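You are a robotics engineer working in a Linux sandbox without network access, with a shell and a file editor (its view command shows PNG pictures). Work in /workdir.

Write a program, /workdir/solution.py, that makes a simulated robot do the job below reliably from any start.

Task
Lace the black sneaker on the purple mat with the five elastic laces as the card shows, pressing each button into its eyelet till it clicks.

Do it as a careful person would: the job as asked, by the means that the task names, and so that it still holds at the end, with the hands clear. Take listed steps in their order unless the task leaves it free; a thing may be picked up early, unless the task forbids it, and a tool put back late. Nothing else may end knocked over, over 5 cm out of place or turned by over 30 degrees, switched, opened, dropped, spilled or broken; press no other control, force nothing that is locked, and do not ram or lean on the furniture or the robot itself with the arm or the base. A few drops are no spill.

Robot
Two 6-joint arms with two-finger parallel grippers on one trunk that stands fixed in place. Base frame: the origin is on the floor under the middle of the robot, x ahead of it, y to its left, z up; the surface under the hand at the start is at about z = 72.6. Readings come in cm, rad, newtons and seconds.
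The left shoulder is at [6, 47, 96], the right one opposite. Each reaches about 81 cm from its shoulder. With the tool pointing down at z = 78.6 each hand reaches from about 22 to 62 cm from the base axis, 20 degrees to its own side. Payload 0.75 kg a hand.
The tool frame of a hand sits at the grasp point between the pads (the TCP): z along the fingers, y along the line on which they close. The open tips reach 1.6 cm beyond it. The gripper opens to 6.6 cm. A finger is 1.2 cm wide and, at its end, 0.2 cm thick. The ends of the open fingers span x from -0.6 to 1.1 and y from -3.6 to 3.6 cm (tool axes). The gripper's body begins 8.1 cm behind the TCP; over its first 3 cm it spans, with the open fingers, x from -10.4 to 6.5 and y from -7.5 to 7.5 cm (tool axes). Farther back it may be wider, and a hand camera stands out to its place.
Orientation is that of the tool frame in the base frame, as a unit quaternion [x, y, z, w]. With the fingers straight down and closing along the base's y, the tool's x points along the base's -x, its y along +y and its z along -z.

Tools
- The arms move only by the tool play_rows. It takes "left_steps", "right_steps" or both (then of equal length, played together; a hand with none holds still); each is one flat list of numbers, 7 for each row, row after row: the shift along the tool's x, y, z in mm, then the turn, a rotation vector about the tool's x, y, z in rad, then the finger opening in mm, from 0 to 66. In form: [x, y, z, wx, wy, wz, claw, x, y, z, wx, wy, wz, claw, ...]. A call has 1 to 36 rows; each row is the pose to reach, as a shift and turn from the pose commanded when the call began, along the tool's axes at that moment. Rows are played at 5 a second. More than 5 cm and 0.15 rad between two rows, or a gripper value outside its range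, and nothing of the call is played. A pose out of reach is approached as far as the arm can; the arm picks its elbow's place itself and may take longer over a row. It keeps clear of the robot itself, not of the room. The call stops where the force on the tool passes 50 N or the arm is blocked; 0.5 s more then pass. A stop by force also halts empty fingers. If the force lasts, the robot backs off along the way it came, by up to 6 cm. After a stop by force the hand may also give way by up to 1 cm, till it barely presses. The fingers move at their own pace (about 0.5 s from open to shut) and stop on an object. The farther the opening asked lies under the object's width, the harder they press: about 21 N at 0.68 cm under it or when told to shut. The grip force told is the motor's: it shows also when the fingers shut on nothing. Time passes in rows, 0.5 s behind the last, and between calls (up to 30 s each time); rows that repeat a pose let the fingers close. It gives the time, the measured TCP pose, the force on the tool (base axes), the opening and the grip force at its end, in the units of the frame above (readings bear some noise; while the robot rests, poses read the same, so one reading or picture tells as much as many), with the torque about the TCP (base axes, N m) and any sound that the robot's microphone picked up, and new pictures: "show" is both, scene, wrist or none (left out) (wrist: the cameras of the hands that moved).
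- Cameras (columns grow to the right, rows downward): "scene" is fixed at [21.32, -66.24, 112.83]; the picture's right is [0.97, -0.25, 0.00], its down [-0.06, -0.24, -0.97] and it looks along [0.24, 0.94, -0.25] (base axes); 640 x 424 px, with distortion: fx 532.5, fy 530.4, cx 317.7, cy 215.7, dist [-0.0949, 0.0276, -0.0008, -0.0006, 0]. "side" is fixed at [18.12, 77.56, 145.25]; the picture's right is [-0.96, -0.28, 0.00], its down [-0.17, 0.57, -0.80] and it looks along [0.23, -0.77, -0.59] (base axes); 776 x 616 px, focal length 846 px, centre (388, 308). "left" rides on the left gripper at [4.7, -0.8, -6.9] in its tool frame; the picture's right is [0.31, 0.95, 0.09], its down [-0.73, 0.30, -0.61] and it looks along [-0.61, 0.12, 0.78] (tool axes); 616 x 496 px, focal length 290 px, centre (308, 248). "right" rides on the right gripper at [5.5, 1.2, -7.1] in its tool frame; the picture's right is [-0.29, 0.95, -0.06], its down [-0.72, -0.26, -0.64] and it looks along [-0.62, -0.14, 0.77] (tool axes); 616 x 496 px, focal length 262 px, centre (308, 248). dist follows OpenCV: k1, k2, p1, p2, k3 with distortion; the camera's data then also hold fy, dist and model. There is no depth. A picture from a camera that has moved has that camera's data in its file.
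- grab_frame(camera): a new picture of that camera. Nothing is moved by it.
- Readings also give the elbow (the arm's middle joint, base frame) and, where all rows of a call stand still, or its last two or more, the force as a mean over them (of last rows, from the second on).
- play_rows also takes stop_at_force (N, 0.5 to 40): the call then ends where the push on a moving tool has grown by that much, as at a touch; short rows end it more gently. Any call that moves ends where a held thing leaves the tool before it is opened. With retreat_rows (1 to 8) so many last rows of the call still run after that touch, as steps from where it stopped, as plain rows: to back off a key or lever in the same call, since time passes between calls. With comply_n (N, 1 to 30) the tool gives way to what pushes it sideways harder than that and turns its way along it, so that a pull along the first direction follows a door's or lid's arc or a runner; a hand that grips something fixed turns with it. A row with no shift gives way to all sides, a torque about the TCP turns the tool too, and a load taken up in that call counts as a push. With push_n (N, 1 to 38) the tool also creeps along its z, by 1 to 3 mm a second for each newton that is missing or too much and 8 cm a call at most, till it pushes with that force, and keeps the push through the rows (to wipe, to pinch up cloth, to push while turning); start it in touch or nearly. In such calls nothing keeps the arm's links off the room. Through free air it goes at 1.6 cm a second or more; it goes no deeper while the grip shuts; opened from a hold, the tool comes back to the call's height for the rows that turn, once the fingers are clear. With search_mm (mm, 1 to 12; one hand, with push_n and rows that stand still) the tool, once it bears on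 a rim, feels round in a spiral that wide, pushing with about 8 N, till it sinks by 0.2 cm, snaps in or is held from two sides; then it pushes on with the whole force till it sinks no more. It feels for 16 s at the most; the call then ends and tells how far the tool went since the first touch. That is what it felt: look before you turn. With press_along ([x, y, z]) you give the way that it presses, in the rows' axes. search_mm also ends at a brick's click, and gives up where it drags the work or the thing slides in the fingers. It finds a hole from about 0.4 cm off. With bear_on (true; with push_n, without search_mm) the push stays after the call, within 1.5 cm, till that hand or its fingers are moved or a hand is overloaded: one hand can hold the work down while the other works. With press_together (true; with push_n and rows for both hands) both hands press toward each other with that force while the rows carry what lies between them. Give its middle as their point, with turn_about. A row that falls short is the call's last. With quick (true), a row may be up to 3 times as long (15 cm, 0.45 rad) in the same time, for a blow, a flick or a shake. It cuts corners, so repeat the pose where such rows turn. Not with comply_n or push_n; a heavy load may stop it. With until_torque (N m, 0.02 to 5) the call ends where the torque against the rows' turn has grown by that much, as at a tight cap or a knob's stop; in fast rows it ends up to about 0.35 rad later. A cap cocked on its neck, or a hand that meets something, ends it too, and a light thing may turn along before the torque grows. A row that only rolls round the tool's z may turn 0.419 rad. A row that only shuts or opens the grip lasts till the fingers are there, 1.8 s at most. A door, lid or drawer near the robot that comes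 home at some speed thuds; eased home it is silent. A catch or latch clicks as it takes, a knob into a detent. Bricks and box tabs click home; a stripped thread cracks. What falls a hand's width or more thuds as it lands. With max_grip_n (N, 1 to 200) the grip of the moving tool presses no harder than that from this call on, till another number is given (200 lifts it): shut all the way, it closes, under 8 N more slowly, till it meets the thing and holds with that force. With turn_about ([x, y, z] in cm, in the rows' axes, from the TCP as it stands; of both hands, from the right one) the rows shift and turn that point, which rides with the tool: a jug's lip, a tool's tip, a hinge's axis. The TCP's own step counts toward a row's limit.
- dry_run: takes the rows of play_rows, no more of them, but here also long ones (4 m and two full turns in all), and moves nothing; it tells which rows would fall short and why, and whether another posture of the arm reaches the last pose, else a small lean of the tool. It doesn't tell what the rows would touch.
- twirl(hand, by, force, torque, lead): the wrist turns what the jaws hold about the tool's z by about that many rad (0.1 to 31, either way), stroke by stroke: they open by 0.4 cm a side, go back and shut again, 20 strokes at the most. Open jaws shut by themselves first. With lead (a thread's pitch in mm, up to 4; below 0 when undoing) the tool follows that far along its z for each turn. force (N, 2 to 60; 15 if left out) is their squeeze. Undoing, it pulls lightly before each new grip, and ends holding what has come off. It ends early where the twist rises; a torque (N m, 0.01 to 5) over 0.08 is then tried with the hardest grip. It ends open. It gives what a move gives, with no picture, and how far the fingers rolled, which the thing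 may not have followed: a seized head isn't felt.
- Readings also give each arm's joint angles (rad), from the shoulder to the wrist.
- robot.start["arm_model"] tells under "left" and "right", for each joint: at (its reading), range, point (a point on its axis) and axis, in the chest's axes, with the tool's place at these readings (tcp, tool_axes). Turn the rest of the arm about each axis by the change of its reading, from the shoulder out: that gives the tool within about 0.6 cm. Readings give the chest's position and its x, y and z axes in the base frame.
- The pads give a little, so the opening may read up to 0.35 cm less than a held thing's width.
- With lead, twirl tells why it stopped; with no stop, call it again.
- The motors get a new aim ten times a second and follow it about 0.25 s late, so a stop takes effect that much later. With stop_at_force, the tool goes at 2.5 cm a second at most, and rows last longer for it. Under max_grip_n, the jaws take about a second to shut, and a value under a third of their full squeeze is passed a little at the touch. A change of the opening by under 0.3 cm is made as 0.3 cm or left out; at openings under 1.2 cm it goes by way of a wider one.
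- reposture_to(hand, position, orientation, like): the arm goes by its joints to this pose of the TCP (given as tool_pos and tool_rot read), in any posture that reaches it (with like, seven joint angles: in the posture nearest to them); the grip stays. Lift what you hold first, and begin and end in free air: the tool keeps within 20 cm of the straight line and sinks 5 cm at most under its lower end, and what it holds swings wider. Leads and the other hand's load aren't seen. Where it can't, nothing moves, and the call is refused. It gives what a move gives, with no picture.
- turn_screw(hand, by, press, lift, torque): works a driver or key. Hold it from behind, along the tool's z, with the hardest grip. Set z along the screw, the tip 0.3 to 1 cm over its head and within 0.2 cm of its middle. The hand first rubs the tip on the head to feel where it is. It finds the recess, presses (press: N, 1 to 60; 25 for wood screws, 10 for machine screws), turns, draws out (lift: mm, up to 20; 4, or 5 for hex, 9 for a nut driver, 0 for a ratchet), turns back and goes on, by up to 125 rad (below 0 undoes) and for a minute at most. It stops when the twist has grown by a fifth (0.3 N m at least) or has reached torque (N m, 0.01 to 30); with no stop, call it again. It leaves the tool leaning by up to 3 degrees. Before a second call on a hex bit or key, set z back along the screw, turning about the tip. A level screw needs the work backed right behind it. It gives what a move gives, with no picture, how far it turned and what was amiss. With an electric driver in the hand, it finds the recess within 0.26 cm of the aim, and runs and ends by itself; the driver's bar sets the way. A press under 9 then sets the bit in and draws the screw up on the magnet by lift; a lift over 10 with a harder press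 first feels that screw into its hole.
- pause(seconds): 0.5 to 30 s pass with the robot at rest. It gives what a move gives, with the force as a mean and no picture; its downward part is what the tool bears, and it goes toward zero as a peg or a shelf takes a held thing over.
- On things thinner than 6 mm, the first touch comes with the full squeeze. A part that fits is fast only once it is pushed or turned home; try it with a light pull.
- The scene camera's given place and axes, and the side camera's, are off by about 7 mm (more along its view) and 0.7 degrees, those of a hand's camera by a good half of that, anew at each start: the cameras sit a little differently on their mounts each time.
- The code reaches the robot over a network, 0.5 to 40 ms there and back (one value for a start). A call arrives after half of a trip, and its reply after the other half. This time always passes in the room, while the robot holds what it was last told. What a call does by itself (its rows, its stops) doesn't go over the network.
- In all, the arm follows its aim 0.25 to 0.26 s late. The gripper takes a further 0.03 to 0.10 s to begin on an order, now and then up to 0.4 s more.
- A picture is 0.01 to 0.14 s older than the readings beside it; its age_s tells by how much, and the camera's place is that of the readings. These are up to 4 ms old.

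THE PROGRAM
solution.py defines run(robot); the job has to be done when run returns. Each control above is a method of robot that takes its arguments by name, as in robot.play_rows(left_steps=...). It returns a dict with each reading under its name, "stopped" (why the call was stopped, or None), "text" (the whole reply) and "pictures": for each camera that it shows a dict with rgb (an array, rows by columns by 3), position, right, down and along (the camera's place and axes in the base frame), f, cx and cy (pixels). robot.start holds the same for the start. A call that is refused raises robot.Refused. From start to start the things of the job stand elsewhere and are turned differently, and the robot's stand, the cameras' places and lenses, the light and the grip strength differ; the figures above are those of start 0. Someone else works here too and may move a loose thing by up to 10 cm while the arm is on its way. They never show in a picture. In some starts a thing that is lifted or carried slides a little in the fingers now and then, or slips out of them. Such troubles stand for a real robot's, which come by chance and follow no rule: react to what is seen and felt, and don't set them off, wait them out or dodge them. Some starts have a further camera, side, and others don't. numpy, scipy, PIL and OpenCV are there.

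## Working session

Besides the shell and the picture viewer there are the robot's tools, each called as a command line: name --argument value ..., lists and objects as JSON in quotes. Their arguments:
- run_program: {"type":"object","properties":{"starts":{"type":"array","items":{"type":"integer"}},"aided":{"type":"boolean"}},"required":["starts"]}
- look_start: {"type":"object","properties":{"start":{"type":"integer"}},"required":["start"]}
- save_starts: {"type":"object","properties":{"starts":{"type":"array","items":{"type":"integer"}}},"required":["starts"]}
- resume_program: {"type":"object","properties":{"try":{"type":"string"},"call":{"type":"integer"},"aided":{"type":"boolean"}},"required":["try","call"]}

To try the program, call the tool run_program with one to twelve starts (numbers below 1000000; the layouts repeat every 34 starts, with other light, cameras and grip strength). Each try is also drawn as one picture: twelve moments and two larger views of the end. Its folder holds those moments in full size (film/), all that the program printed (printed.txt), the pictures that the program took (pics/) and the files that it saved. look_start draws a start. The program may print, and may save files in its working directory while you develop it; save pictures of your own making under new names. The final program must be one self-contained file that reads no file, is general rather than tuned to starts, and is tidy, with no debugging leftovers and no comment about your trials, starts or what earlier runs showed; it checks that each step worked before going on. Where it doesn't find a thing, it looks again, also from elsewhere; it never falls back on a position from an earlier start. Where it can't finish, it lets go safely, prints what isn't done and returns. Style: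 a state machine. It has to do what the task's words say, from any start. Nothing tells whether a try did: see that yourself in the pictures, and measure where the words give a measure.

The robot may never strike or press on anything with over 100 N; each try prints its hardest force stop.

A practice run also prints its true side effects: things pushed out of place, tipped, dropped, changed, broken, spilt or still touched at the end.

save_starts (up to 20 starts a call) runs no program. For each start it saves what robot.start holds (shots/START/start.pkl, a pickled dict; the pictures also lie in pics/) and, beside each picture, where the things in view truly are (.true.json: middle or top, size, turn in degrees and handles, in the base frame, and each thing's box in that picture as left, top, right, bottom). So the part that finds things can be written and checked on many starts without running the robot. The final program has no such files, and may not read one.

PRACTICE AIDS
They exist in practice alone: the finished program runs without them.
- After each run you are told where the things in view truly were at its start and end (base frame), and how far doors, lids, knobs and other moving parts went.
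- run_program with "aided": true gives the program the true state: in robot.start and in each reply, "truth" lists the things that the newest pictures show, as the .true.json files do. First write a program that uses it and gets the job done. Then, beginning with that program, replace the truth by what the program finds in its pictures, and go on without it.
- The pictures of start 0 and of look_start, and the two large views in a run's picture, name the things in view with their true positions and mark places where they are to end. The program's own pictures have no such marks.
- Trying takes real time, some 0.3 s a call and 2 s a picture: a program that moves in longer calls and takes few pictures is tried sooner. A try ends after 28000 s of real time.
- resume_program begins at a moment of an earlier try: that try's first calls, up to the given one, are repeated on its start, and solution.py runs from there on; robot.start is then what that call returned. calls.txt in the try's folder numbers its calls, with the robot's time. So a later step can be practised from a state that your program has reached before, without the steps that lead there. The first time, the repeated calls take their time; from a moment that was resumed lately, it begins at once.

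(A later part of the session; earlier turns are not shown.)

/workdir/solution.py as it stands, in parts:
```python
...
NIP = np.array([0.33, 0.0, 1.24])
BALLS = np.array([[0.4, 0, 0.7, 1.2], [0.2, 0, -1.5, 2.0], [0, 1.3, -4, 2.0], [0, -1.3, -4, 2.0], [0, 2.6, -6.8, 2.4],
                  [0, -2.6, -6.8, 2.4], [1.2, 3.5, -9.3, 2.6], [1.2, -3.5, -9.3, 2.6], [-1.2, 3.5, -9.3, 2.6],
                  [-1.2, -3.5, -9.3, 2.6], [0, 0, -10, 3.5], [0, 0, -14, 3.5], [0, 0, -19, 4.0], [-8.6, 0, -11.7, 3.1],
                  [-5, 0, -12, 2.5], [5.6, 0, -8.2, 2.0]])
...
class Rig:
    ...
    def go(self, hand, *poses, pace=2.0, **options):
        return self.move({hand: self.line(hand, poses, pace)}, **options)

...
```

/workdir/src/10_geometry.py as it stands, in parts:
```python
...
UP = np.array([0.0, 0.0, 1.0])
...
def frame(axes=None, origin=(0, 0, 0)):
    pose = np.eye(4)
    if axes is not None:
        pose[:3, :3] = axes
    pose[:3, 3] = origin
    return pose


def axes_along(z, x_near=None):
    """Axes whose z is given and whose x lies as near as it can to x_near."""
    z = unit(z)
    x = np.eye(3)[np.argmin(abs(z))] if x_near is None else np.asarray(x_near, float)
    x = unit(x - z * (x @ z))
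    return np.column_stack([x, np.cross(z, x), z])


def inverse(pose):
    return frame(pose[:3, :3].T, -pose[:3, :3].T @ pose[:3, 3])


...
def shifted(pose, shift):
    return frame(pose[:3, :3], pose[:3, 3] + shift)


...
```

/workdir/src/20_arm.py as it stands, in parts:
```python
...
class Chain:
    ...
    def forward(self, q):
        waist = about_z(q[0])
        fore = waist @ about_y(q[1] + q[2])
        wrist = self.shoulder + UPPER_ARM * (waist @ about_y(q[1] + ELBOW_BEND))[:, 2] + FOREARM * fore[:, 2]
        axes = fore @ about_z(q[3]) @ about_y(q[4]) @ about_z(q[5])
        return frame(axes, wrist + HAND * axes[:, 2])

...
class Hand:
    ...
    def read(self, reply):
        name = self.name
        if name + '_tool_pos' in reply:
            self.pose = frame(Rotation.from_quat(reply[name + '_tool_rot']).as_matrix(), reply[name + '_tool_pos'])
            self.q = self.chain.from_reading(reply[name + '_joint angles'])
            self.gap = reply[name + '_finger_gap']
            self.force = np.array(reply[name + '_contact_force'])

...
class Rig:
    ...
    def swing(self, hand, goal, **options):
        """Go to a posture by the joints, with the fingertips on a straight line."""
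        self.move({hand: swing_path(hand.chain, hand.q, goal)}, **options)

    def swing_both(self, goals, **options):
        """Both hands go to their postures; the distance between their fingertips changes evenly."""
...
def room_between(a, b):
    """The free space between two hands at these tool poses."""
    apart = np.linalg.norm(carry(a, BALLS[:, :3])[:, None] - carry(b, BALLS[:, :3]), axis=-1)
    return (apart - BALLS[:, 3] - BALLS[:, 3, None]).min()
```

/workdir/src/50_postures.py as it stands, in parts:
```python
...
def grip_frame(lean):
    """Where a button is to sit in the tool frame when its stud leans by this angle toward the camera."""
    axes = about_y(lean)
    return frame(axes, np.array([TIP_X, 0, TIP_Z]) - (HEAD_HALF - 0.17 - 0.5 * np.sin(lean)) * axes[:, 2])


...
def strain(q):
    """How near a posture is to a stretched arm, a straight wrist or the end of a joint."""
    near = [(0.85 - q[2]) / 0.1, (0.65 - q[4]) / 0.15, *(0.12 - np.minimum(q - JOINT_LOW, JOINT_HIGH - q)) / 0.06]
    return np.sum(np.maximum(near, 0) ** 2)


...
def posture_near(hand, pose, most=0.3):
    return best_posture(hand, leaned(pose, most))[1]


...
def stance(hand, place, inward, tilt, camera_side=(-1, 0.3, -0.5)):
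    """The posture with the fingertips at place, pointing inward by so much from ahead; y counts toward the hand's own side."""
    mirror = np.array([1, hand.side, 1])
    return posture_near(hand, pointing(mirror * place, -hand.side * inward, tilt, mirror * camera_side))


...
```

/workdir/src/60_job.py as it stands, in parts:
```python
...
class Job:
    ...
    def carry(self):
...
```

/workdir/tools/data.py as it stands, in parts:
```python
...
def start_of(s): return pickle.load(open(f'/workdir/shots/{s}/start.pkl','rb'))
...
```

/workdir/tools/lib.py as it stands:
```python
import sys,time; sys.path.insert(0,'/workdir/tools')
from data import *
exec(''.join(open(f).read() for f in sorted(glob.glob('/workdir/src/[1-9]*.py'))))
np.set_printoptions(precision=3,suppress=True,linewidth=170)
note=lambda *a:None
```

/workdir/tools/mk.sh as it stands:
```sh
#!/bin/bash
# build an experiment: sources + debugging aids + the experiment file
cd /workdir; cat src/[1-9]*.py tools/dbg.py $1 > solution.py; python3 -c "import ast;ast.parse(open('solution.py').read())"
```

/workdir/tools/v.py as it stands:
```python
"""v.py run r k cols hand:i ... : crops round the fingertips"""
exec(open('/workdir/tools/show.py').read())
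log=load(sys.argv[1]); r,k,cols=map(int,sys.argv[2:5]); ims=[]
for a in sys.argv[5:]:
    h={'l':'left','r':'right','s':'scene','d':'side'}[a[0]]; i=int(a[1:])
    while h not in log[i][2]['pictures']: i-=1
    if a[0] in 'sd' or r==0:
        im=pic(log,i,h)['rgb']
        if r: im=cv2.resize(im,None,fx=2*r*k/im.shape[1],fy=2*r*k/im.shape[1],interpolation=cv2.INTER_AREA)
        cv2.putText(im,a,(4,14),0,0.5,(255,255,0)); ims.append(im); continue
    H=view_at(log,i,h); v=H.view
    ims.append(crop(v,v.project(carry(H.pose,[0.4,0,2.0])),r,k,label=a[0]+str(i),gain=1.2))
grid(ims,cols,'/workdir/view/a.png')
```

```bash
cd /workdir && python3 - <<'EOF'
s=open('src/50_postures.py').read()
s=s.replace("(0.65 - q[4]) / 0.15, *(0.12","(0.55 - q[4]) / 0.15, (abs(q[3]) - 2.6) / 0.3, *(0.12")
open('src/50_postures.py','w').write(s)
EOF
cat > tools/t_path.py <<'EOF'
exec(open('/workdir/tools/show.py').read())
class Kin(Rig):
    def move(self,paths,**o):
        n=len(next(iter(paths.values()))); room=[];low=[];far=[];d=[];q4=[]
        for k in range(n):
            for h,p in paths.items(): h.q=p[k]; h.pose=h.chain.forward(p[k])
            room.append(room_between(self.left.pose,self.right.pose)); d.append(np.linalg.norm(carry(self.left.pose,NIP)-carry(self.right.pose,NIP)))
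            B=np.vstack([np.c_[carry(h.pose,BALLS[:,:3]),BALLS[:,3]] for h in paths]); low.append((B[:,2]-B[:,3]).min()); far.append(max((B[:,0]+B[:,3])[B[:,2]-B[:,3]<103],default=0))
        print(n,'room %.1f low %.0f far %.0f d %.1f-%.1f'%(min(room),min(low),max(far),min(d),max(d)),*[h.q.round(2) for h in paths])
class Rb: start=start_of(0)
rig=Kin(Rb); L,R=rig.hands
for giver,taker in ((L,R),(R,L)):
    for h in rig.hands: rig.swing(h,stance(h,[35,24,100],0.8,0.4))
    drop=3.8*UP; grip=grip_frame(0.38)
    rig.swing(giver, stance(giver, MEETING + drop, 1.1, 0.9, -UP))
    button = frame(axes_along(UP, [0.17, taker.side, 0]), carry(giver.pose, NIP) - drop)
    tool=lambda distance: button @ inverse(shifted(grip, distance * np.array([0.3, 0, 0.95])))
    rig.swing(taker, posture_near(taker, tool(5), 0.1)); rig.go(taker,tool(0))
    rig.swing_both({giver: stance(giver, [38, 1.3, 112], 1.1, 0.7), taker: stance(taker, [39, 1.7, 109.3], 2.0, 1.5)})
    rig.swing_both({hand: stance(hand, [37, 2.2, 103], 1.35, 0.7) for hand in rig.hands})
EOF
python3 tools/t_path.py; tools/mk.sh
```

```text
7 room 16.1 low 99 far 37 d 25.4-38.6 [-0.63 -0.2   2.   -0.08  0.94 -0.25]
10 room 18.3 low 95 far 38 d 27.5-48.0 [ 0.63 -0.2   2.    0.08  0.95  0.25]
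12 room 21.3 low 101 far 37 d 29.6-46.0 [-0.9   0.2   1.16 -0.2   0.89  0.25]
27 room 7.2 low 85 far 50 d 8.8-28.7 [0.85 1.01 1.23 2.82 1.98 0.72]
3 room 2.2 low 87 far 46 d 3.8-7.1 [0.86 0.91 1.25 2.83 1.89 0.75]
21 room 2.3 low 90 far 55 d 3.8-4.2 [-0.91  0.24  1.17 -0.14  1.04 -0.5 ] [ 0.56  0.54  1.29  1.53  1.43 -0.69]
17 room 2.7 low 102 far 38 d 4.2-4.4 [-0.84  0.23  1.49 -0.44  0.84 -0.2 ] [0.84 0.23 1.49 0.44 0.84 0.2 ]
9 room 5.1 low 99 far 38 d 6.8-26.4 [-0.63 -0.2   2.   -0.08  0.94 -0.25]
9 room 25.7 low 99 far 38 d 28.8-48.0 [ 0.63 -0.2   2.    0.08  0.95  0.25]
12 room 21.3 low 101 far 37 d 29.6-46.0 [ 0.9   0.2   1.16  0.2   0.89 -0.25]
27 room 7.2 low 85 far 50 d 8.8-28.7 [-0.85  1.01  1.23 -2.82  1.98 -0.72]
3 room 2.2 low 87 far 46 d 3.8-7.1 [-0.86  0.91  1.25 -2.83  1.89 -0.75]
21 room 2.3 low 90 far 55 d 3.8-4.2 [-0.56  0.54  1.29 -1.53  1.43  0.69] [0.91 0.24 1.18 0.14 1.04 0.5 ]
17 room 2.7 low 102 far 38 d 4.2-4.4 [-0.84  0.23  1.49 -0.44  0.84 -0.2 ] [0.84 0.23 1.49 0.44 0.84 0.2 ]
```

run_program --starts '[9,2]' --aided true

```text
start 9: the program ran to its end; ended at 503 s after 261 calls; force stops 0; side effects: none; picture: runs/016_start9/film.png
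truly, at the start (base frame, cm): white elastic lace middle [41.6, 13.3, 74.2]; white lace button middle [41.2, 15.4, 74.0], turned -80.0 degrees; white lace button middle [42.0, 11.2, 74.0], turned -80.0 degrees; orange elastic lace middle [34.7, 12.0, 74.2]; orange lace button middle [34.2, 14.6, 74.0], turned -80.0 degrees; orange lace button middle [35.2, 9.5, 74.0], turned -80.0 degrees; orange elastic lace middle [45.0, 14.0, 74.2]; orange lace button middle [44.6, 16.5, 74.0], turned -80.0 degrees; orange lace button middle [45.5, 11.4, 74.0], turned -80.0 degrees; blue elastic lace middle [48.5, 14.6, 74.2]; blue lace button middle [48.0, 17.3, 74.0], turned -80.0 degrees; blue lace button middle [49.0, 11.9, 74.0], turned -80.0 degrees; blue elastic lace middle [38.2, 12.7, 74.2]; blue lace button middle [37.7, 15.3, 74.0], turned -80.0 degrees; blue lace button middle [38.6, 10.0, 74.0], turned -80.0 degrees; lace block middle [41.6, 13.3, 72.9], turned -80.0 degrees
truly, at the end (base frame, cm): white elastic lace middle [37.5, -4.1, 79.7]; white lace button middle [37.5, -2.0, 79.6], turned -80.0 degrees; white lace button middle [37.6, -6.1, 79.6], turned 55.0 degrees; orange elastic lace middle [40.4, -3.9, 80.5]; orange lace button middle [41.3, -1.6, 80.7], turned -76.0 degrees; orange lace button middle [39.6, -6.3, 80.1], turned 22.0 degrees; orange elastic lace middle [40.3, -4.2, 80.7]; orange lace button middle [39.4, -1.8, 80.1], turned -77.0 degrees; orange lace button middle [41.3, -6.5, 80.8], turned 37.0 degrees; blue elastic lace middle [44.1, -4.1, 81.8]; blue lace button middle [43.2, -1.5, 81.4], turned -57.0 degrees; blue lace button middle [45.1, -6.6, 81.7], turned 38.0 degrees; blue elastic lace middle [44.2, -3.9, 81.6]; blue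 lace button middle [45.1, -1.4, 81.7], turned -44.0 degrees; blue lace button middle [43.2, -6.5, 81.2], turned 116.0 degrees; yellow duster middle [38.2, -27.9, 72.2], its own corners [[51.7, -40.2, 72.2], [50.7, -14.5, 72.2], [24.8, -15.6, 72.2], [25.9, -41.2, 72.2]], 99% lying open

start 2: the program ran to its end; ended at 90 s after 50 calls; force stops 0; side effects: blue lace a is still touched; blue lace b is still touched; blue lace is still touched; picture: runs/016_start2/film.png
truly, at the start (base frame, cm): white elastic lace middle [46.5, 1.8, 74.5]; white lace button middle [46.8, 3.8, 74.3], turned -99.0 degrees; white lace button middle [46.1, -0.3, 74.3], turned -99.0 degrees; orange elastic lace middle [39.5, 2.9, 74.5]; orange lace button middle [39.9, 5.4, 74.3], turned -99.0 degrees; orange lace button middle [39.2, 0.3, 74.3], turned -99.0 degrees; orange elastic lace middle [49.9, 1.2, 74.5]; orange lace button middle [50.3, 3.7, 74.3], turned -99.0 degrees; orange lace button middle [49.5, -1.3, 74.3], turned -99.0 degrees; blue elastic lace middle [53.4, 0.7, 74.4]; blue lace button middle [53.8, 3.4, 74.3], turned -99.0 degrees; blue lace button middle [53.0, -2.0, 74.3], turned -99.0 degrees; blue elastic lace middle [43.0, 2.3, 74.4]; blue lace button middle [43.4, 5.0, 74.3], turned -99.0 degrees; blue lace button middle [42.6, -0.4, 74.3], turned -99.0 degrees; lasted sneaker middle [41.8, -15.8, 77.7], turned 177.0 degrees
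truly, at the end (base frame, cm): white elastic lace middle [46.4, 1.9, 74.5]; white lace button middle [46.7, 3.9, 74.3], turned -99.0 degrees; white lace button middle [46.1, -0.2, 74.3], turned -99.0 degrees; orange elastic lace middle [39.5, 2.9, 74.4]; orange lace button middle [39.9, 5.5, 74.3], turned -99.0 degrees; orange lace button middle [39.1, 0.4, 74.3], turned -99.0 degrees; orange elastic lace middle [49.8, 1.3, 74.4]; orange lace button middle [50.2, 3.8, 74.3], turned -99.0 degrees; orange lace button middle [49.4, -1.2, 74.3], turned -99.0 degrees; blue elastic lace middle [53.3, 0.8, 74.4]; blue lace button middle [53.7, 3.4, 74.3], turned -99.0 degrees; blue lace button middle [52.9, -1.9, 74.3], turned -99.0 degrees; blue elastic lace middle [44.3, -15.4, 84.6]; blue lace button middle [45.7, -13.0, 84.5], turned -81.0 degrees; blue lace button middle [42.6, -17.6, 84.6], turned -90.0 degrees; lasted sneaker middle [42.2, -16.7, 77.7], turned 174.0 degrees
Traceback (most recent call last):
  File "solution.py", line 1243, in run
    experiment(spy)
    ~~~~~~~~~~^^^^^
  File "solution.py", line 1207, in run
    Job(robot).run()
    ~~~~~~~~~~~~~~^^
  File "solution.py", line 950, in run
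    state = state()
  File "solution.py", line 1101, in press
    raise Setback('no click')
<run_path>.Setback: no click
```

```bash
cd /workdir; for r in runs/016*; do echo $r; grep -E "CLICK|Trace|Error|Setback" $r/debug.txt | cut -c1-200; done
```

```text
runs/016_start2
[50 t=90.4] Traceback (most recent call last):
    raise Setback('no click')
<run_path>.Setback: no click
runs/016_start9
[30 t=72.5] CLICK 4 0 8
[42 t=94.4] CLICK 8 0 12
[75 t=164.6] CLICK 3 0 12
[87 t=185.8] CLICK 9 0 12
[137 t=274.3] CLICK 2 2 12
[150 t=297.2] CLICK 6 0 16
[179 t=360.7] CLICK 1 0 12
[192 t=383.5] CLICK 7 0 12
[231 t=457.1] CLICK 0 1 12
[254 t=491.5] CLICK 5 1 12
```

View /workdir/runs/016_start9/film.png

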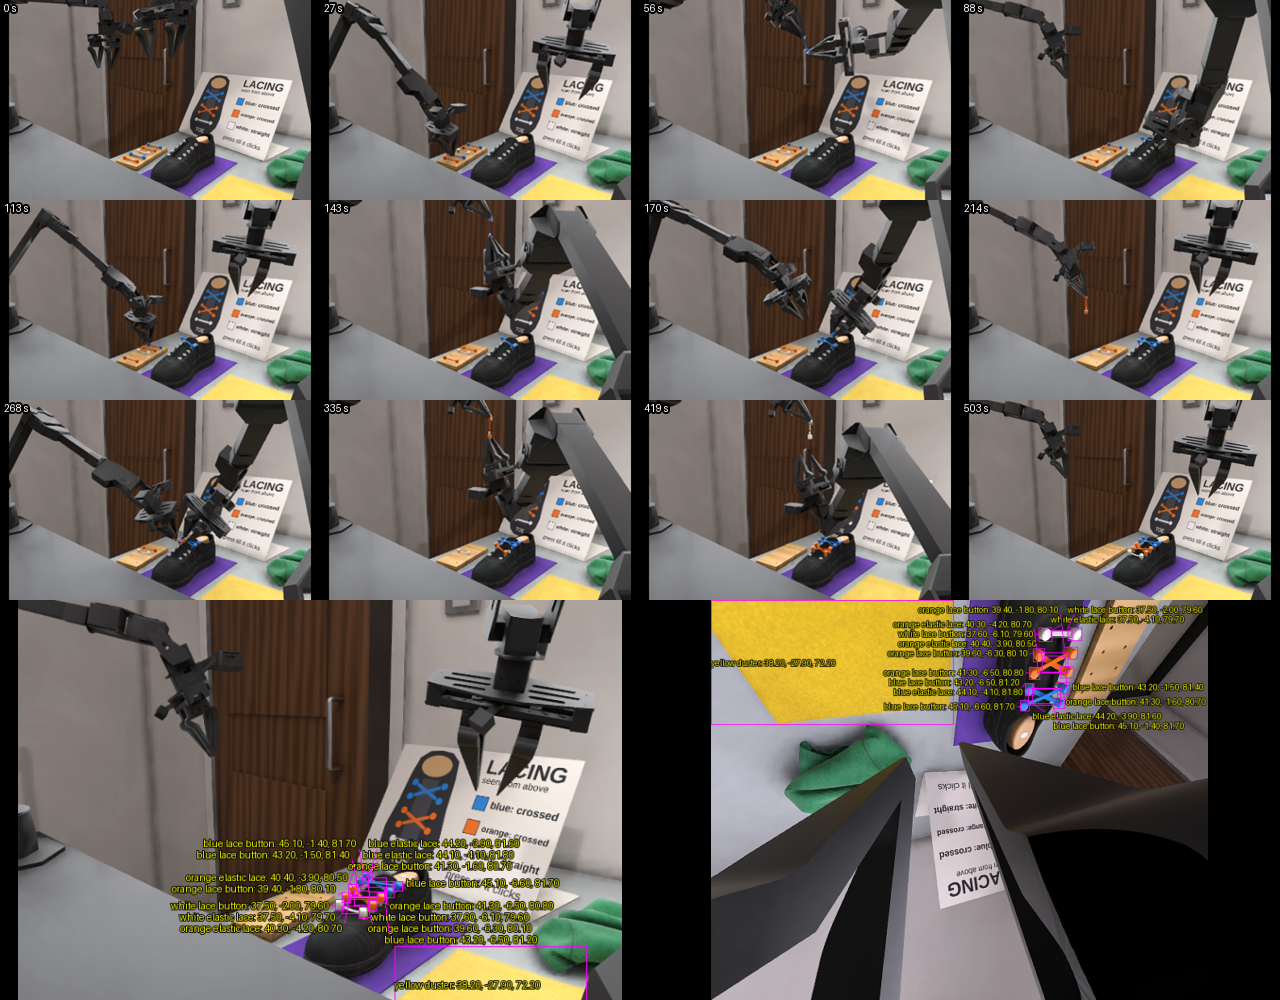

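```bash
cd /workdir && git add -A src tools >/dev/null 2>&1; git commit -qm first 2>/dev/null; grep -E "^\[(1[89]|2[0-9]|3[0-3]) " runs/016_start2/debug.txt | cut -c1-190; grep -E " (aim|enter|push|back)" runs/016_start2/debug.txt | tail -n +10 | cut -c1-150; ls -la runs/016_start9/log.pkl
```

```text
[18 t=41.5] hang [ 0.    0.02 -0.01] [-0.04 -0.06 -0.07] [1.] [47]
[19 t=43.0] caught 0.95 [-0.16 -0.   -0.29] [ 0.   21.19  0.  ]
[19 t=43.0]   held right 0.95 [ 0.35 -0.01  1.11] 20.231 [ 0.8  -0.01  2.33] [0.77 1.  ]
[21 t=52.0]   held left 0.93 [0.23 0.04 1.51] 23.411 [0.75 0.03 2.7 ] [0.74 1.  ]
[21 t=52.0]   held right 0.95 [0.33 0.01 1.1 ] 18.602 [0.74 0.01 2.33] [0.81 0.  ]
[21 t=52.0] STATE carry
[22 t=55.6] carry [-1.05  0.92  0.9   0.27  0.58 -1.32] [ 0.43  0.33  1.89  0.8   0.72 -0.05] 3.689
[22 t=55.6] find shoe left [ 1.02  0.68  0.91  0.05 -0.03  0.02] [2, 3, 8] [1, 4]
[22 t=55.6] find shoe right [-0.82  0.65 -0.13 -0.03  0.01  0.02] [1, 2, 3, 4, 5, 6, 7, 8, 9] []
[23 t=57.7] carry [-1.04  0.93  0.95  0.33  0.51 -1.2 ] [ 0.47  0.37  1.9   0.8   0.68 -0.05] 3.634
[23 t=57.7]   shoe left [-0.17 -0.01 -0.18 -0.01  0.    0.01] [2, 3] [4]
[23 t=57.7]   shoe right [ 0.03  0.03  0.11 -0.   -0.    0.  ] [0, 1, 2, 3, 4, 5, 6, 7, 8] []
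[23 t=57.7] STATE press
[23 t=57.7]   held left 0.95 [0.28 0.04 1.49] 24.086 [0.81 0.02 2.68] [0.91 0.78]
[24 t=59.0]   held left 0.95 [0.26 0.02 1.48] 23.43 [ 0.78 -0.    2.67] [0.94 0.75]
[24 t=59.0]   shoe left [-0.03 -0.06 -0.02 -0.01 -0.   -0.  ] [2, 3] [4]
[24 t=59.0] aim1.4 4 tip [ 0.08 -0.1  -1.39] F [-10.3  13.5   3.5] ([45.3, -12.3, 83.8], 35)
[25 t=60.0]   held left 0.95 [0.26 0.01 1.46] 23.267 [ 0.77 -0.02  2.66] [0.91 0.75]
[25 t=60.0]   shoe left [ 0.01 -0.01 -0.06 -0.01 -0.   -0.  ] [2, 3] [4]
[25 t=60.0] aim1.0 4 tip [ 0.04 -0.08 -1.09] F [-9.5 14.7  3.1] ([45.4, -12.5, 83.5], 35)
[26 t=61.1]   held left 0.95 [0.33 0.02 1.45] 23.754 [0.85 0.01 2.64] [0.97 0.75]
[26 t=61.1]   shoe left [-0.01 -0.1  -0.09 -0.01  0.01 -0.02] [2] []
[26 t=61.1] enter 4 tip [ 0.06  0.02 -0.55] F [-9.6 15.   3.9] ([45.6, -12.8, 82.9], 36)
[27 t=62.1]   held left 0.95 [ 0.36 -0.02  1.37] 23.669 [ 0.88 -0.04  2.56] [0.97 0.67]
[27 t=62.1]   shoe left [ 0.04 -0.11 -0.01 -0.01 -0.01  0.  ] [2, 3] []
[27 t=62.1] push4 4 tip [0.48 0.52 0.14] F [-9.7 16.5  4. ] ([45.4, -12.9, 81.9], 35)
[28 t=63.1]   held left 0.95 [ 0.38 -0.03  1.32] 23.085 [ 0.89 -0.05  2.52] [0.98 0.62]
[28 t=63.1]   shoe left [ 0.05 -0.05  0.01 -0.02 -0.02  0.  ] [2, 3] []
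[28 t=63.1] push8 4 tip [0.54 0.59 0.11] F [-8.8 15.3 12.9] ([45.4, -12.9, 81.9], 35)
[29 t=64.1]   held left 0.95 [ 0.38 -0.05  1.29] 24.161 [ 0.91 -0.07  2.48] [1.   0.88]
[29 t=64.1]   shoe left [-0.11  0.03  0.04 -0.02  0.02 -0.01] [2, 3] []
[29 t=64.1] push12 4 tip [0.3  0.98 0.36] F [-10.5  20.4  15.4] ([45.6, -12.7, 81.5], 35)
[30 t=65.1]   held left 0.96 [0.33 0.01 1.24] 21.841 [ 0.81 -0.02  2.45] [1.   0.12]
[30 t=65.1]   shoe left [ 0.11 -0.11 -0.16 -0.01  0.02  0.02] [3] [1]
[30 t=65.1] push16 4 tip [0.52 2.04 0.96] F [-5.8 11.6 14.8] ([45.5, -12.4, 80.3], 33)
[31 t=66.1]   held left 0.95 [0.31 0.02 1.24] 20.525 [ 0.77 -0.01  2.46] [0.95 0.29]
[31 t=66.1]   shoe left [-0.11  0.11  0.4   0.   -0.    0.01] [] [1, 2, 3]
[31 t=66.1] push20 4 tip [0.42 2.42 1.5 ] F [-4.9 12.4 20.5] ([45.6, -12.3, 80.0], 34)
[32 t=68.4]   held left 0.95 [0.3  0.01 1.29] 21.436 [ 0.78 -0.02  2.5 ] [0.94 1.  ]
[32 t=68.4]   shoe left [ 0.11  0.2  -0.11  0.   -0.02 -0.02] [2, 3] [4]
[32 t=68.4] back 4 tip [ 0.18 -0.79 -2.2 ] F [  6.5 -15.5  -5.4] ([45.2, -12.5, 84.9], 36)
[32 t=68.4]   held left 0.95 [0.29 0.01 1.3 ] 21.714 [ 0.77 -0.01  2.51] [0.94 1.  ]
[33 t=69.6]   held left 0.95 [0.26 0.04 1.34] 21.79 [0.75 0.01 2.55] [0.92 0.88]
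[33 t=69.6]   shoe left [-0.04 -0.02 -0.1  -0.01 -0.01  0.01] [2, 3] [4]
[33 t=69.6] aim1.4 4 tip [ 0.1  -0.23 -1.53] F [ 2.  -4.5  3.9] ([45.4, -12.4, 83.9], 36)
[33 t=69.6] aim1.4 4 tip [ 0.1  -0.23 -1.53] F [ 2.  -4.5  3.9] ([45.4, -12.4, 83.9], 36)
[34 t=70.7] aim1.0 4 tip [ 0.11  0.04 -1.06] F [ 0.2 -7.7  3.3] ([45.5, -12.6, 83.3], 37)
[35 t=71.9] enter 4 tip [-0.02 -0.07 -0.53] F [ 1.3 -3.9  4.4] ([45.7, -13.0, 82.9], 39)
[36 t=72.9] push4 4 tip [0.5  0.56 0.06] F [-10.7  16.9   5. ] ([45.5, -13.0, 81.9], 38)
[37 t=73.9] push8 4 tip [0.35 0.67 0.17] F [-9.2 15.8 12.4] ([45.6, -13.0, 81.8], 38)
[38 t=74.8] push12 4 tip [0.12 1.07 0.33] F [-9.9 18.5 14.3] ([45.8, -12.8, 81.5], 38)
[39 t=75.8] push16 4 tip [0.41 2.06 1.22] F [-6.7 12.5 13.9] ([45.7, -12.6, 80.3], 37)
[40 t=76.8] push20 4 tip [0.12 2.27 1.48] F [-7.7 14.1 22.4] ([45.7, -12.6, 80.2], 37)
[41 t=79.2] back 4 tip [ 0.24 -0.85 -2.31] F [  9.1 -17.9  -5.1] ([45.3, -12.6, 85.0], 38)
[42 t=80.5] aim1.4 4 tip [-0.19 -0.29 -1.73] F [ 0.1 -5.5  4.2] ([45.8, -12.5, 84.1], 39)
[43 t=81.7] aim1.0 4 tip [-0.02 -0.05 -1.16] F [ 0.3 -4.2  3.8] ([45.8, -12.8, 83.4], 39)
[44 t=82.9] enter 4 tip [ 0.03  0.12 -0.44] F [-0.2  0.3  4.6] ([45.9, -13.1, 82.7], 40)
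[45 t=83.9] push4 4 tip [0.37 0.74 0.2 ] F [-12.3  21.1   5.4] ([45.6, -13.1, 81.8], 40)
[46 t=84.9] push8 4 tip [0.55 1.94 1.12] F [-4.7  9.6  8.4] ([45.6, -13.1, 80.7], 39)
[47 t=85.8] push12 4 tip [0.41 2.13 1.45] F [-9.9 17.9 17.6] ([45.7, -13.1, 80.3], 40)
[48 t=86.8] push16 4 tip [0.38 2.27 1.51] F [-7.5 16.5 20.5] ([45.9, -13.2, 80.2], 40)
[49 t=87.8] push20 4 tip [0.28 2.46 1.56] F [-13.9  26.8  24.1] ([46.0, -13.2, 80.0], 40)
[50 t=90.4] back 4 tip [ 0.46 -0.47 -2.38] F [ 4.5 -9.4 -5.5] ([45.7, -13.0, 84.5], 39)
-rw-r--r-- 1 agent agent 20114936 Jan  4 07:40 runs/016_start9/log.pkl
```

```bash
cd /workdir && python3 tools/v.py 016_start2 100 2 4 l22 l23 l25 l26 l27 l34 l35 l44; cp view/a.png view/b.png; python3 tools/v.py 016_start2 0 1 2 l22 r22 l25 r23
```

```text
(no output)
```

View /workdir/view/b.png

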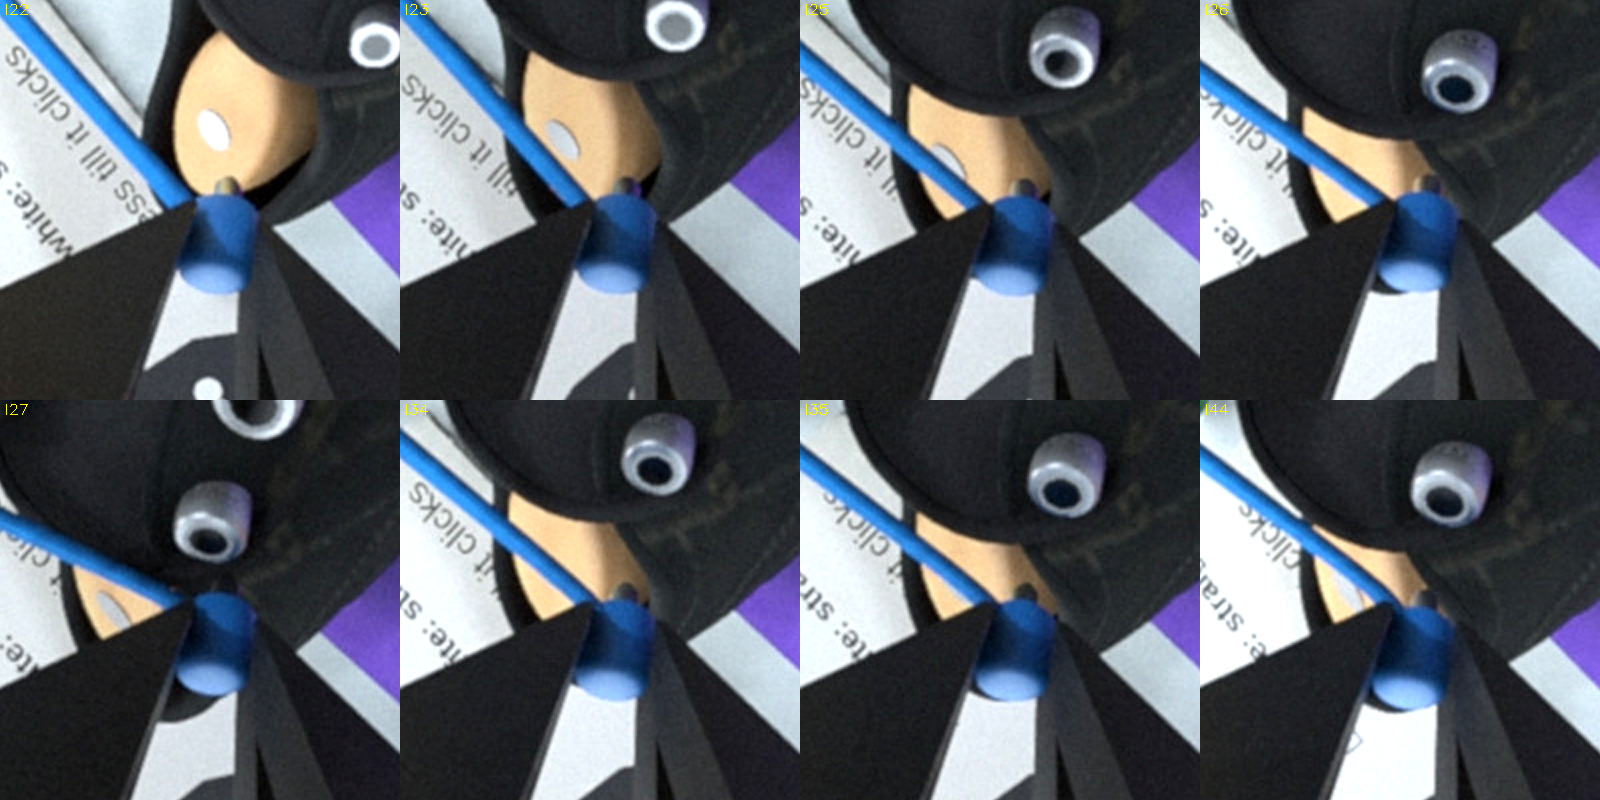

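View /workdir/view/a.png

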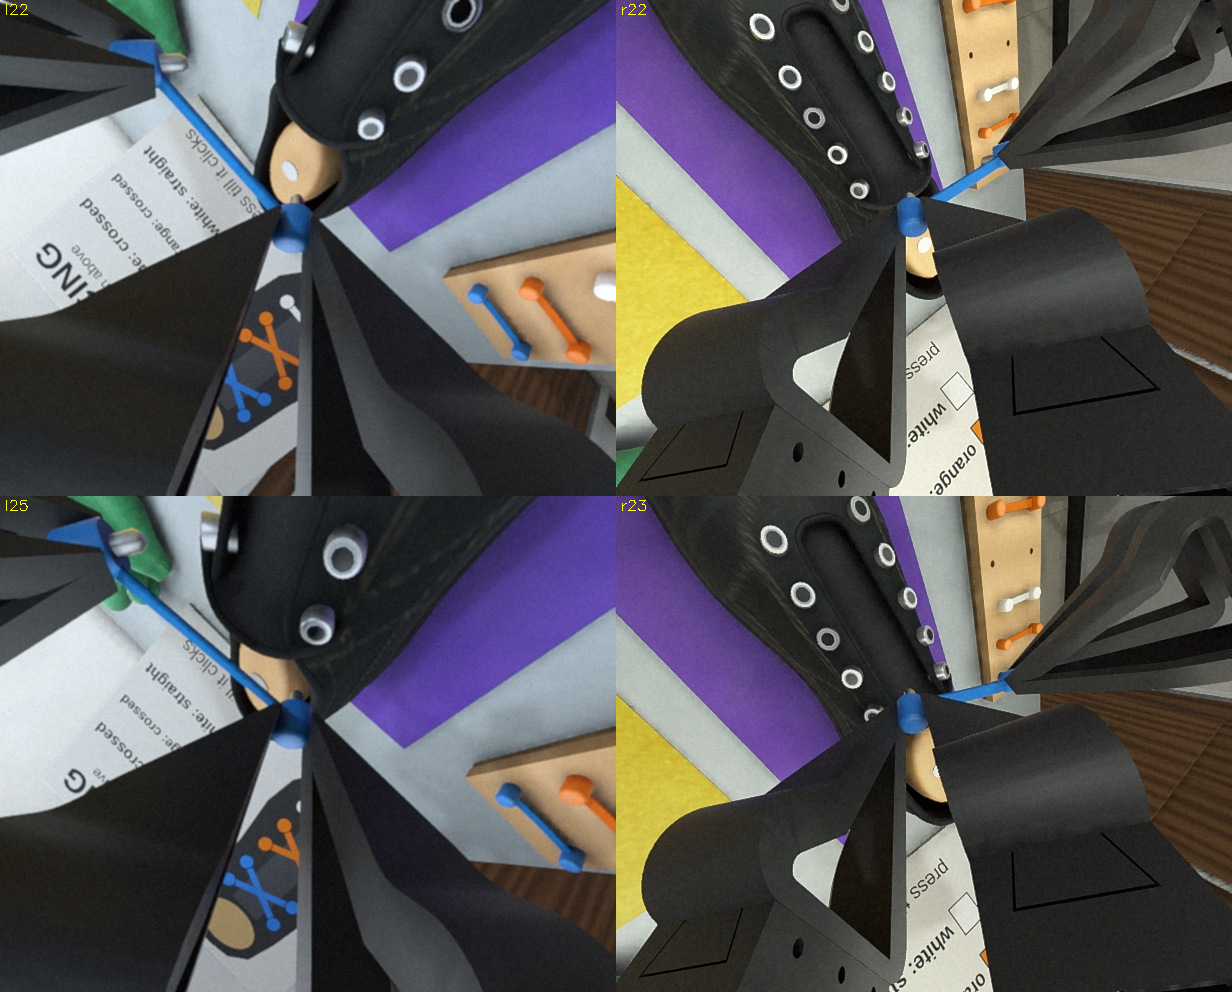

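```bash
cd /workdir && grep -E " (aim|enter|push|back|CLICK|find shoe|caught|picked)" runs/016_start9/debug.txt | sed -E 's/ t=[0-9.]+//; s/ +/ /g' | cut -c1-130
```

```text
[12] picked 0.99 [-0.15 0. -0.04] [ 0. 20.29 0. ]
[21] caught 0.97 [-0.12 -0. 0.06] [ 0. 20.96 0. ]
[24] find shoe left [ 1.5 0.61 -1. -0.01 0.05 0.02] [0, 1, 2, 3, 4, 5, 6, 7, 8, 9] []
[24] find shoe right [ 1.45 -0.56 -0.03 0.01 -0. -0.02] [1, 2, 3, 5, 6, 7, 8, 9] [4]
[26] aim1.4 4 tip [-0.06 -0.02 -1.39] F [-4.8 4.2 4.1] ([44.5, -0.5, 83.0], 33)
[27] aim1.0 4 tip [-0.09 0.01 -1.01] F [-3.8 4.6 3.1] ([44.6, -0.7, 82.6], 34)
[28] enter 4 tip [-0.07 -0.15 -0.58] F [-11.5 15. 6.3] ([44.7, -1.0, 82.3], 34)
[29] push4 4 tip [-0.15 0.04 -0.26] F [-13.3 21.3 7.1] ([44.8, -1.1, 82.0], 34)
[30] push8 4 tip [-0.17 0.07 0.01] F [-14.3 20.6 13.5] ([44.8, -1.2, 81.7], 34)
[30] CLICK 4 0 8
[36] find shoe right [ 0.61 -0.35 0.06 0.06 -0.02 -0. ] [6, 7, 8, 9] []
[37] aim1.4 8 tip [ 0.3 0.17 -1.3 ] F [-5.8 -3.2 4.6] ([42.3, -7.1, 82.3], 39)
[38] aim1.0 8 tip [-0.01 0.04 -1.1 ] F [-6. -2.6 5.3] ([42.7, -7.1, 82.0], 39)
[39] enter 8 tip [-0.16 0.07 -0.48] F [-6.8 -7.7 8.3] ([42.8, -6.7, 81.6], 39)
[40] push4 8 tip [-0.08 -0.01 -0.51] F [-11.5 -12.1 12.2] ([42.8, -6.6, 81.4], 39)
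[41] push8 8 tip [-0.15 0.02 -0.35] F [ -9.6 -11.2 14.5] ([42.8, -6.5, 81.3], 38)
[42] push12 8 tip [ 0. -0.24 -0.05] F [-7.5 -9.3 17.1] ([42.8, -6.4, 81.1], 38)
[42] CLICK 8 0 12
[55] picked 0.99 [0.15 0. 0.1 ] [ 0. 21.76 0. ]
[65] caught 0.99 [-0.11 -0. -0.11] [ 0. 21.02 0. ]
[68] find shoe left [-0.16 0.21 -0.24 0.01 -0.01 0. ] [0, 1, 2, 3, 4, 5, 6, 7, 8, 9] []
[68] find shoe right [-0.27 0.38 0.07 -0.04 -0.02 -0.05] [1, 2, 3, 4, 6, 7, 8, 9] []
[70] aim1.4 3 tip [ 0.11 0.08 -1.36] F [-6.2 10.7 2.8] ([42.4, -0.7, 82.5], 26)
[71] aim1.0 3 tip [ 0.06 -0.02 -1.02] F [-7.4 10.7 2.9] ([42.5, -0.9, 82.2], 27)
[72] enter 3 tip [ 0.06 -0.11 -0.61] F [-9.4 12.9 5.1] ([42.6, -1.2, 81.8], 28)
[73] push4 3 tip [-0.1 -0.01 -0.42] F [-7.6 11.5 9.6] ([42.8, -1.2, 81.7], 28)
[74] push8 3 tip [-0.14 0.02 -0.34] F [-9.2 13.5 14. ] ([42.8, -1.2, 81.6], 28)
[75] push12 3 tip [-0.24 0.07 -0.05] F [-5.9 8. 15.2] ([42.8, -1.3, 81.3], 29)
[75] CLICK 3 0 12
[81] find shoe right [ 0.4 -0.57 -0.14 -0. 0.01 -0.01] [3, 7, 8, 9] []
[82] aim1.4 9 tip [ 0.12 -0.08 -1.28] F [-7.3 -4.4 2.7] ([44.6, -7.4, 82.5], 41)
[83] aim1.0 9 tip [-0.1 -0.01 -0.99] F [-7. -5.5 2.8] ([44.8, -7.2, 82.4], 41)
[84] enter 9 tip [-0.02 0.16 -0.53] F [-9.9 -8.9 4.9] ([44.8, -6.7, 82.1], 41)
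[85] push4 9 tip [-0.15 0.03 -0.32] F [-10.4 -12.5 9.6] ([44.8, -6.7, 81.9], 41)
[86] push8 9 tip [-0.08 0. -0.22] F [-11.4 -10.9 16.2] ([44.8, -6.6, 81.8], 41)
[87] push12 9 tip [-0.13 -0. 0.01] F [ -8.7 -10.6 15.8] ([44.9, -6.5, 81.6], 42)
[87] CLICK 9 0 12
[98] picked 0.99 [-0.08 0. 0.22] [ 0. 20.22 0. ]
[108] caught 0.94 [ 0.18 -0. 0.32] [ 0. 21.68 0. ]
[111] find shoe left [-0.24 0.06 -0.13 -0. -0.02 -0. ] [0, 1, 2, 4, 5, 6, 7, 8, 9] []
[111] find shoe right [-0.42 0.81 0.17 0.02 0.02 0.02] [0, 1, 2, 5, 6, 7] [3]
[113] aim1.4 2 tip [ 0.13 0.22 -1.36] F [-5.9 10.6 3.2] ([40.4, -0.8, 82.0], 20)
[114] aim1.0 2 tip [ 0.04 -0.03 -1.03] F [-6.2 8.4 3.6] ([40.6, -1.2, 81.8], 21)
[115] enter 2 tip [ 0.05 -0.1 -0.53] F [-6.9 11.6 3.4] ([40.7, -1.3, 81.4], 21)
[116] push4 2 tip [ 0.04 -0.1 -0.51] F [-9.4 15. 10.9] ([40.7, -1.4, 81.3], 21)
[117] push8 2 tip [ 0.04 -0.12 -0.54] F [-10.5 13.3 16.5] ([40.7, -1.4, 81.3], 20)
[118] push12 2 tip [ 0.02 -0.12 -0.52] F [-10.1 16.6 18.8] ([40.8, -1.4, 81.3], 20)
[119] push16 2 tip [ 0.02 -0.1 -0.49] F [-8.3 10.3 21.7] ([40.8, -1.4, 81.3], 19)
[120] push20 2 tip [-0.03 -0.11 -0.46] F [-8.4 9.3 24.1] ([40.8, -1.4, 81.3], 19)
[121] back 2 tip [-0.12 -0.1 -2.07] F [ 6.7 -10.1 -5.8] ([40.6, -1.0, 82.8], 19)
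[122] aim1.4 2 tip [ 0.2 0.08 -1.38] F [ 1.4 -3.1 3.8] ([40.5, -1.0, 82.0], 19)
[123] aim1.0 2 tip [ 0.14 0.07 -0.89] F [-1.9 3.6 4.4] ([40.6, -1.2, 81.5], 20)
[124] aim0.95 2 tip [ 0.06 -0.04 -0.95] F [-0.7 -0.3 -0.9] ([40.7, -1.3, 81.7], 20)
[125] enter 2 tip [-0.07 -0.23 -0.67] F [-6.1 11. 4.7] ([42.9, -1.4, 81.4], 26)
[126] push4 2 tip [-0.05 -0.21 -0.61] F [-9.7 16.1 11.6] ([42.9, -1.4, 81.4], 26)
[127] push8 2 tip [-0.04 -0.22 -0.61] F [-14. 20.9 15.6] ([42.9, -1.4, 81.4], 26)
[128] push12 2 tip [-0.16 -0.22 -0.62] F [-11.4 16.9 21. ] ([42.9, -1.4, 81.4], 26)
[129] push16 2 tip [-0.15 -0.2 -0.7 ] F [-12.7 17.3 21.8] ([42.9, -1.4, 81.4], 26)
[130] push20 2 tip [-0.2 -0.2 -0.68] F [-8.5 10.1 24.3] ([42.9, -1.4, 81.4], 26)
[131] back 2 tip [-0.19 -0.26 -2.26] F [ 5.5 -12.1 -5.7] ([40.9, -1.1, 83.0], 19)
[132] aim1.4 2 tip [ 0.08 -0.32 -1.67] F [-0.9 2.8 2.4] ([40.7, -1.4, 82.4], 19)
[133] aim1.0 2 tip [ 0.05 -0.1 -1.03] F [-0.4 0. 3.6] ([40.9, -1.3, 81.7], 20)
[134] enter 2 tip [-0.16 -0.05 -0.64] F [-5.4 8.8 5.6] ([42.9, -1.4, 81.4], 25)
[135] push4 2 tip [-0.17 -0.1 -0.61] F [-9. 15.2 12. ] ([42.9, -1.4, 81.4], 25)
[136] push8 2 tip [-0.16 -0.02 -0.36] F [-11.2 16.9 15.9] ([42.9, -1.4, 81.4], 25)
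[137] push12 2 tip [-0.13 -0.01 -0.11] F [-7.7 11.7 16.7] ([42.9, -1.5, 81.4], 25)
[137] CLICK 2 2 12
[143] find shoe right [-0.32 -0.74 -0.66 -0.03 0.01 0. ] [2, 3, 5, 6, 7, 8, 9] []
[144] aim1.4 6 tip [ 0.19 -0.05 -1.39] F [ 2.1 -0.1 2.7] ([38.9, -6.7, 81.5], 17)
[145] aim1.0 6 tip [ 0. 0.04 -1.17] F [-4.8 -8.2 1.5] ([39.1, -6.5, 81.3], 17)
[146] enter 6 tip [-0.05 0.14 -0.57] F [-5.5 -9.4 9.5] ([39.2, -6.2, 80.8], 17)
[147] push4 6 tip [-0.05 0.11 -0.54] F [ -9.6 -13.3 12.2] ([39.3, -6.3, 80.7], 16)
[148] push8 6 tip [-0.13 -0.02 -0.27] F [ -9.8 -13.1 14.7] ([39.3, -6.3, 80.5], 16)
[149] push12 6 tip [-0.11 -0.02 0.01] F [-5.4 -7.1 15.4] ([39.3, -6.3, 80.3], 16)
[150] push16 6 tip [-0.15 -0.04 0.23] F [-5.8 -5.2 21. ] ([39.4, -6.2, 80.1], 16)
[150] CLICK 6 0 16
[161] picked 0.99 [-0.03 0. -0.07] [ 0. 21.1 0. ]
[169] caught 0.97 [ 0.02 -0. -0.04] [ 0. 20.77 0. ]
[172] find shoe left [-0.36 -0.03 -0.14 0.01 -0.01 -0. ] [0, 1, 3, 4, 5, 6, 7, 8, 9] []
[172] find shoe right [0.12 1.05 0.98 0.05 0.01 0.01] [0, 1, 5, 6, 8, 9] [2]
[174] aim1.4 1 tip [-0.02 -0.14 -1.58] F [-1.7 2.2 3.2] ([39.1, -1.5, 81.5], 17)
[175] aim1.0 1 tip [ 0.07 0.01 -0.94] F [-5. 10.2 3.8] ([39.1, -1.5, 80.9], 17)
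[176] enter 1 tip [ 0.05 -0.14 -0.69] F [-11.1 18.3 8.8] ([39.1, -1.7, 80.7], 18)
[177] push4 1 tip [ 0.09 -0.13 -0.66] F [-12. 18.6 12.6] ([39.1, -1.7, 80.7], 17)
[178] push8 1 tip [ 0.04 -0.05 -0.37] F [-8.7 14.2 13.4] ([39.2, -1.7, 80.4], 17)
[179] push12 1 tip [ 0.01 -0.01 -0.08] F [-8.5 14.7 18.4] ([39.2, -1.8, 80.1], 17)
[179] CLICK 1 0 12
[185] find shoe right [-0.25 -0.94 -0.84 -0.05 0.01 -0. ] [2, 4, 5, 6, 7] []
[186] aim1.4 7 tip [ 0.2 -0.04 -1.27] F [-1.2 1.5 3.8] ([40.7, -6.9, 82.0], 22)
[187] aim1.0 7 tip [ 0.03 0.18 -1.2 ] F [-6.6 -7.1 3.8] ([40.9, -6.7, 81.9], 23)
[188] aim0.95 7 tip [ 0.1 0.03 -1. ] F [0.6 3.5 3.8] ([40.9, -6.7, 81.7], 23)
[189] enter 7 tip [-0.03 -0.05 -0.41] F [-7. -8.4 5.1] ([41.0, -6.6, 81.2], 22)
[190] push4 7 tip [-0.14 -0.08 -0.29] F [ -9.2 -11.7 9.4] ([41.1, -6.6, 81.1], 23)
[191] push8 7 tip [-0.09 -0.06 -0.15] F [ -9.7 -11. 14.6] ([41.1, -6.5, 81.0], 23)
[192] push12 7 tip [-0.1 -0.05 0.01] F [-6.4 -8.6 16.7] ([41.2, -6.4, 80.8], 22)
[192] CLICK 7 0 12
[204] picked 0.99 [ 0.18 0. -0.26] [ 0. 21.46 0. ]
[212] caught 0.94 [0.06 0. 0.03] [ 0. 20.56 0. ]
[215] find shoe left [-0.34 -0.05 -0.07 -0. -0. -0.01] [0, 5, 6, 7] []
[215] find shoe right [0.2 1.07 0.76 0.04 0.01 0.01] [0, 5, 7, 8, 9] []
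[217] aim1.4 0 tip [ 0.15 -0.09 -1.33] F [-1.4 1.9 3.6] ([37.2, -1.9, 80.7], 15)
[218] aim1.0 0 tip [ 0.01 -0.11 -1. ] F [-5.7 11.5 3.2] ([37.4, -1.9, 80.4], 15)
[219] enter 0 tip [-0.04 -0.09 -0.77] F [-8.6 13.4 7.3] ([39.3, -1.8, 80.1], 15)
[220] push4 0 tip [-0.01 -0.1 -0.81] F [-6.3 9.1 11.7] ([39.3, -1.8, 80.1], 15)
[221] push8 0 tip [-0.01 -0.11 -0.84] F [-5. 0.6 15.9] ([39.3, -1.8, 80.1], 15)
[222] push12 0 tip [ 0.06 -0.09 -0.95] F [-6.9 7.2 18.8] ([39.3, -1.8, 80.1], 15)
[223] push16 0 tip [ 0.04 -0.07 -0.99] F [-6.7 8. 23.8] ([39.3, -1.8, 80.1], 15)
[224] push20 0 tip [ 0.02 -0.06 -0.99] F [-4.4 2.8 25.7] ([39.3, -1.8, 80.1], 15)
[225] back 0 tip [-0.53 -0.03 -1.92] F [ 4.4 -10.4 -6.2] ([37.7, -1.8, 81.4], 15)
[226] aim1.4 0 tip [-0.23 -0.2 -1.63] F [ 0.1 -3.6 4.4] ([39.3, -1.8, 80.1], 15)
[227] aim1.0 0 tip [ 0.02 0.03 -0.99] F [0.1 2.7 3.2] ([39.3, -1.8, 80.1], 15)
[228] enter 0 tip [ 0.12 0.04 -0.85] F [-6.7 10.9 9.4] ([39.3, -1.8, 80.1], 15)
[229] push4 0 tip [ 0.13 0.01 -0.84] F [-7.4 9.9 11.8] ([39.3, -1.8, 80.1], 15)
[230] push8 0 tip [ 0.15 -0.01 -0.62] F [-3.5 0.8 14.2] ([39.3, -1.8, 80.1], 15)
[231] push12 0 tip [ 0.23 0. -0.3 ] F [-3.4 2.1 15.9] ([39.3, -1.8, 80.1], 15)
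[231] CLICK 0 1 12
[237] find shoe right [-0.03 -1.03 -0.97 -0.03 -0.01 0. ] [1, 2, 3, 6, 8, 9] []
[238] aim1.4 5 tip [ 0.04 -0.08 -1.62] F [-0.4 3.9 2.9] ([37.4, -6.6, 81.0], 16)
[239] aim1.0 5 tip [ 0.13 -0.2 -0.83] F [-4.5 -7.4 5.5] ([37.4, -6.5, 80.3], 15)
[240] aim0.95 5 tip [-0.2 0. -0.96] F [-0.4 -1. -0.2] ([37.6, -6.3, 80.5], 16)
[241] aim0.9 5 tip [-0.17 0.11 -1.04] F [-4.1 -8.3 2. ] ([37.6, -6.3, 80.6], 16)
[242] enter 5 tip [-0.14 -0.01 -0.66] F [-5.6 -6.9 9. ] ([37.6, -6.3, 80.2], 16)
[243] push4 5 tip [-0.13 -0.01 -0.72] F [-9.4 -5. 14.7] ([37.6, -6.3, 80.2], 16)
[244] push8 5 tip [-0.14 -0.02 -0.7 ] F [-10.6 -7. 18.9] ([37.6, -6.3, 80.2], 15)
[245] push12 5 tip [-0.14 -0.01 -0.71] F [-7.9 -4.7 23. ] ([37.7, -6.3, 80.2], 14)
[246] push16 5 tip [-0.14 -0.01 -0.71] F [-8.7 -6.6 24.3] ([37.7, -6.3, 80.2], 14)
[247] push20 5 tip [-0.14 -0.01 -0.71] F [-7.6 -3.2 27.3] ([37.7, -6.3, 80.2], 14)
[248] back 5 tip [ 0.05 0.25 -1.88] F [ 6.6 10.3 0.3] ([37.3, -6.2, 81.3], 15)
[249] aim1.4 5 tip [-0.1 -0.08 -1.21] F [0.2 2.7 2.9] ([37.6, -6.4, 80.7], 15)
[250] aim1.0 5 tip [-0.04 0.03 -0.94] F [1.3 1. 3.7] ([37.5, -6.3, 80.4], 15)
[251] enter 5 tip [ 0.02 0.16 -0.64] F [-3.2 0. 8.1] ([37.5, -6.1, 80.2], 15)
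[252] push4 5 tip [-0.05 -0.02 -0.48] F [-10.9 -14.4 12.9] ([37.5, -6.2, 80.0], 15)
[253] push8 5 tip [-0.16 0.04 -0.17] F [-9.6 -8.5 14.4] ([37.6, -6.2, 79.9], 15)
[254] push12 5 tip [-0.04 0.05 0.08] F [-7.1 -6.1 17.4] ([37.6, -6.1, 79.6], 15)
[254] CLICK 5 1 12
```

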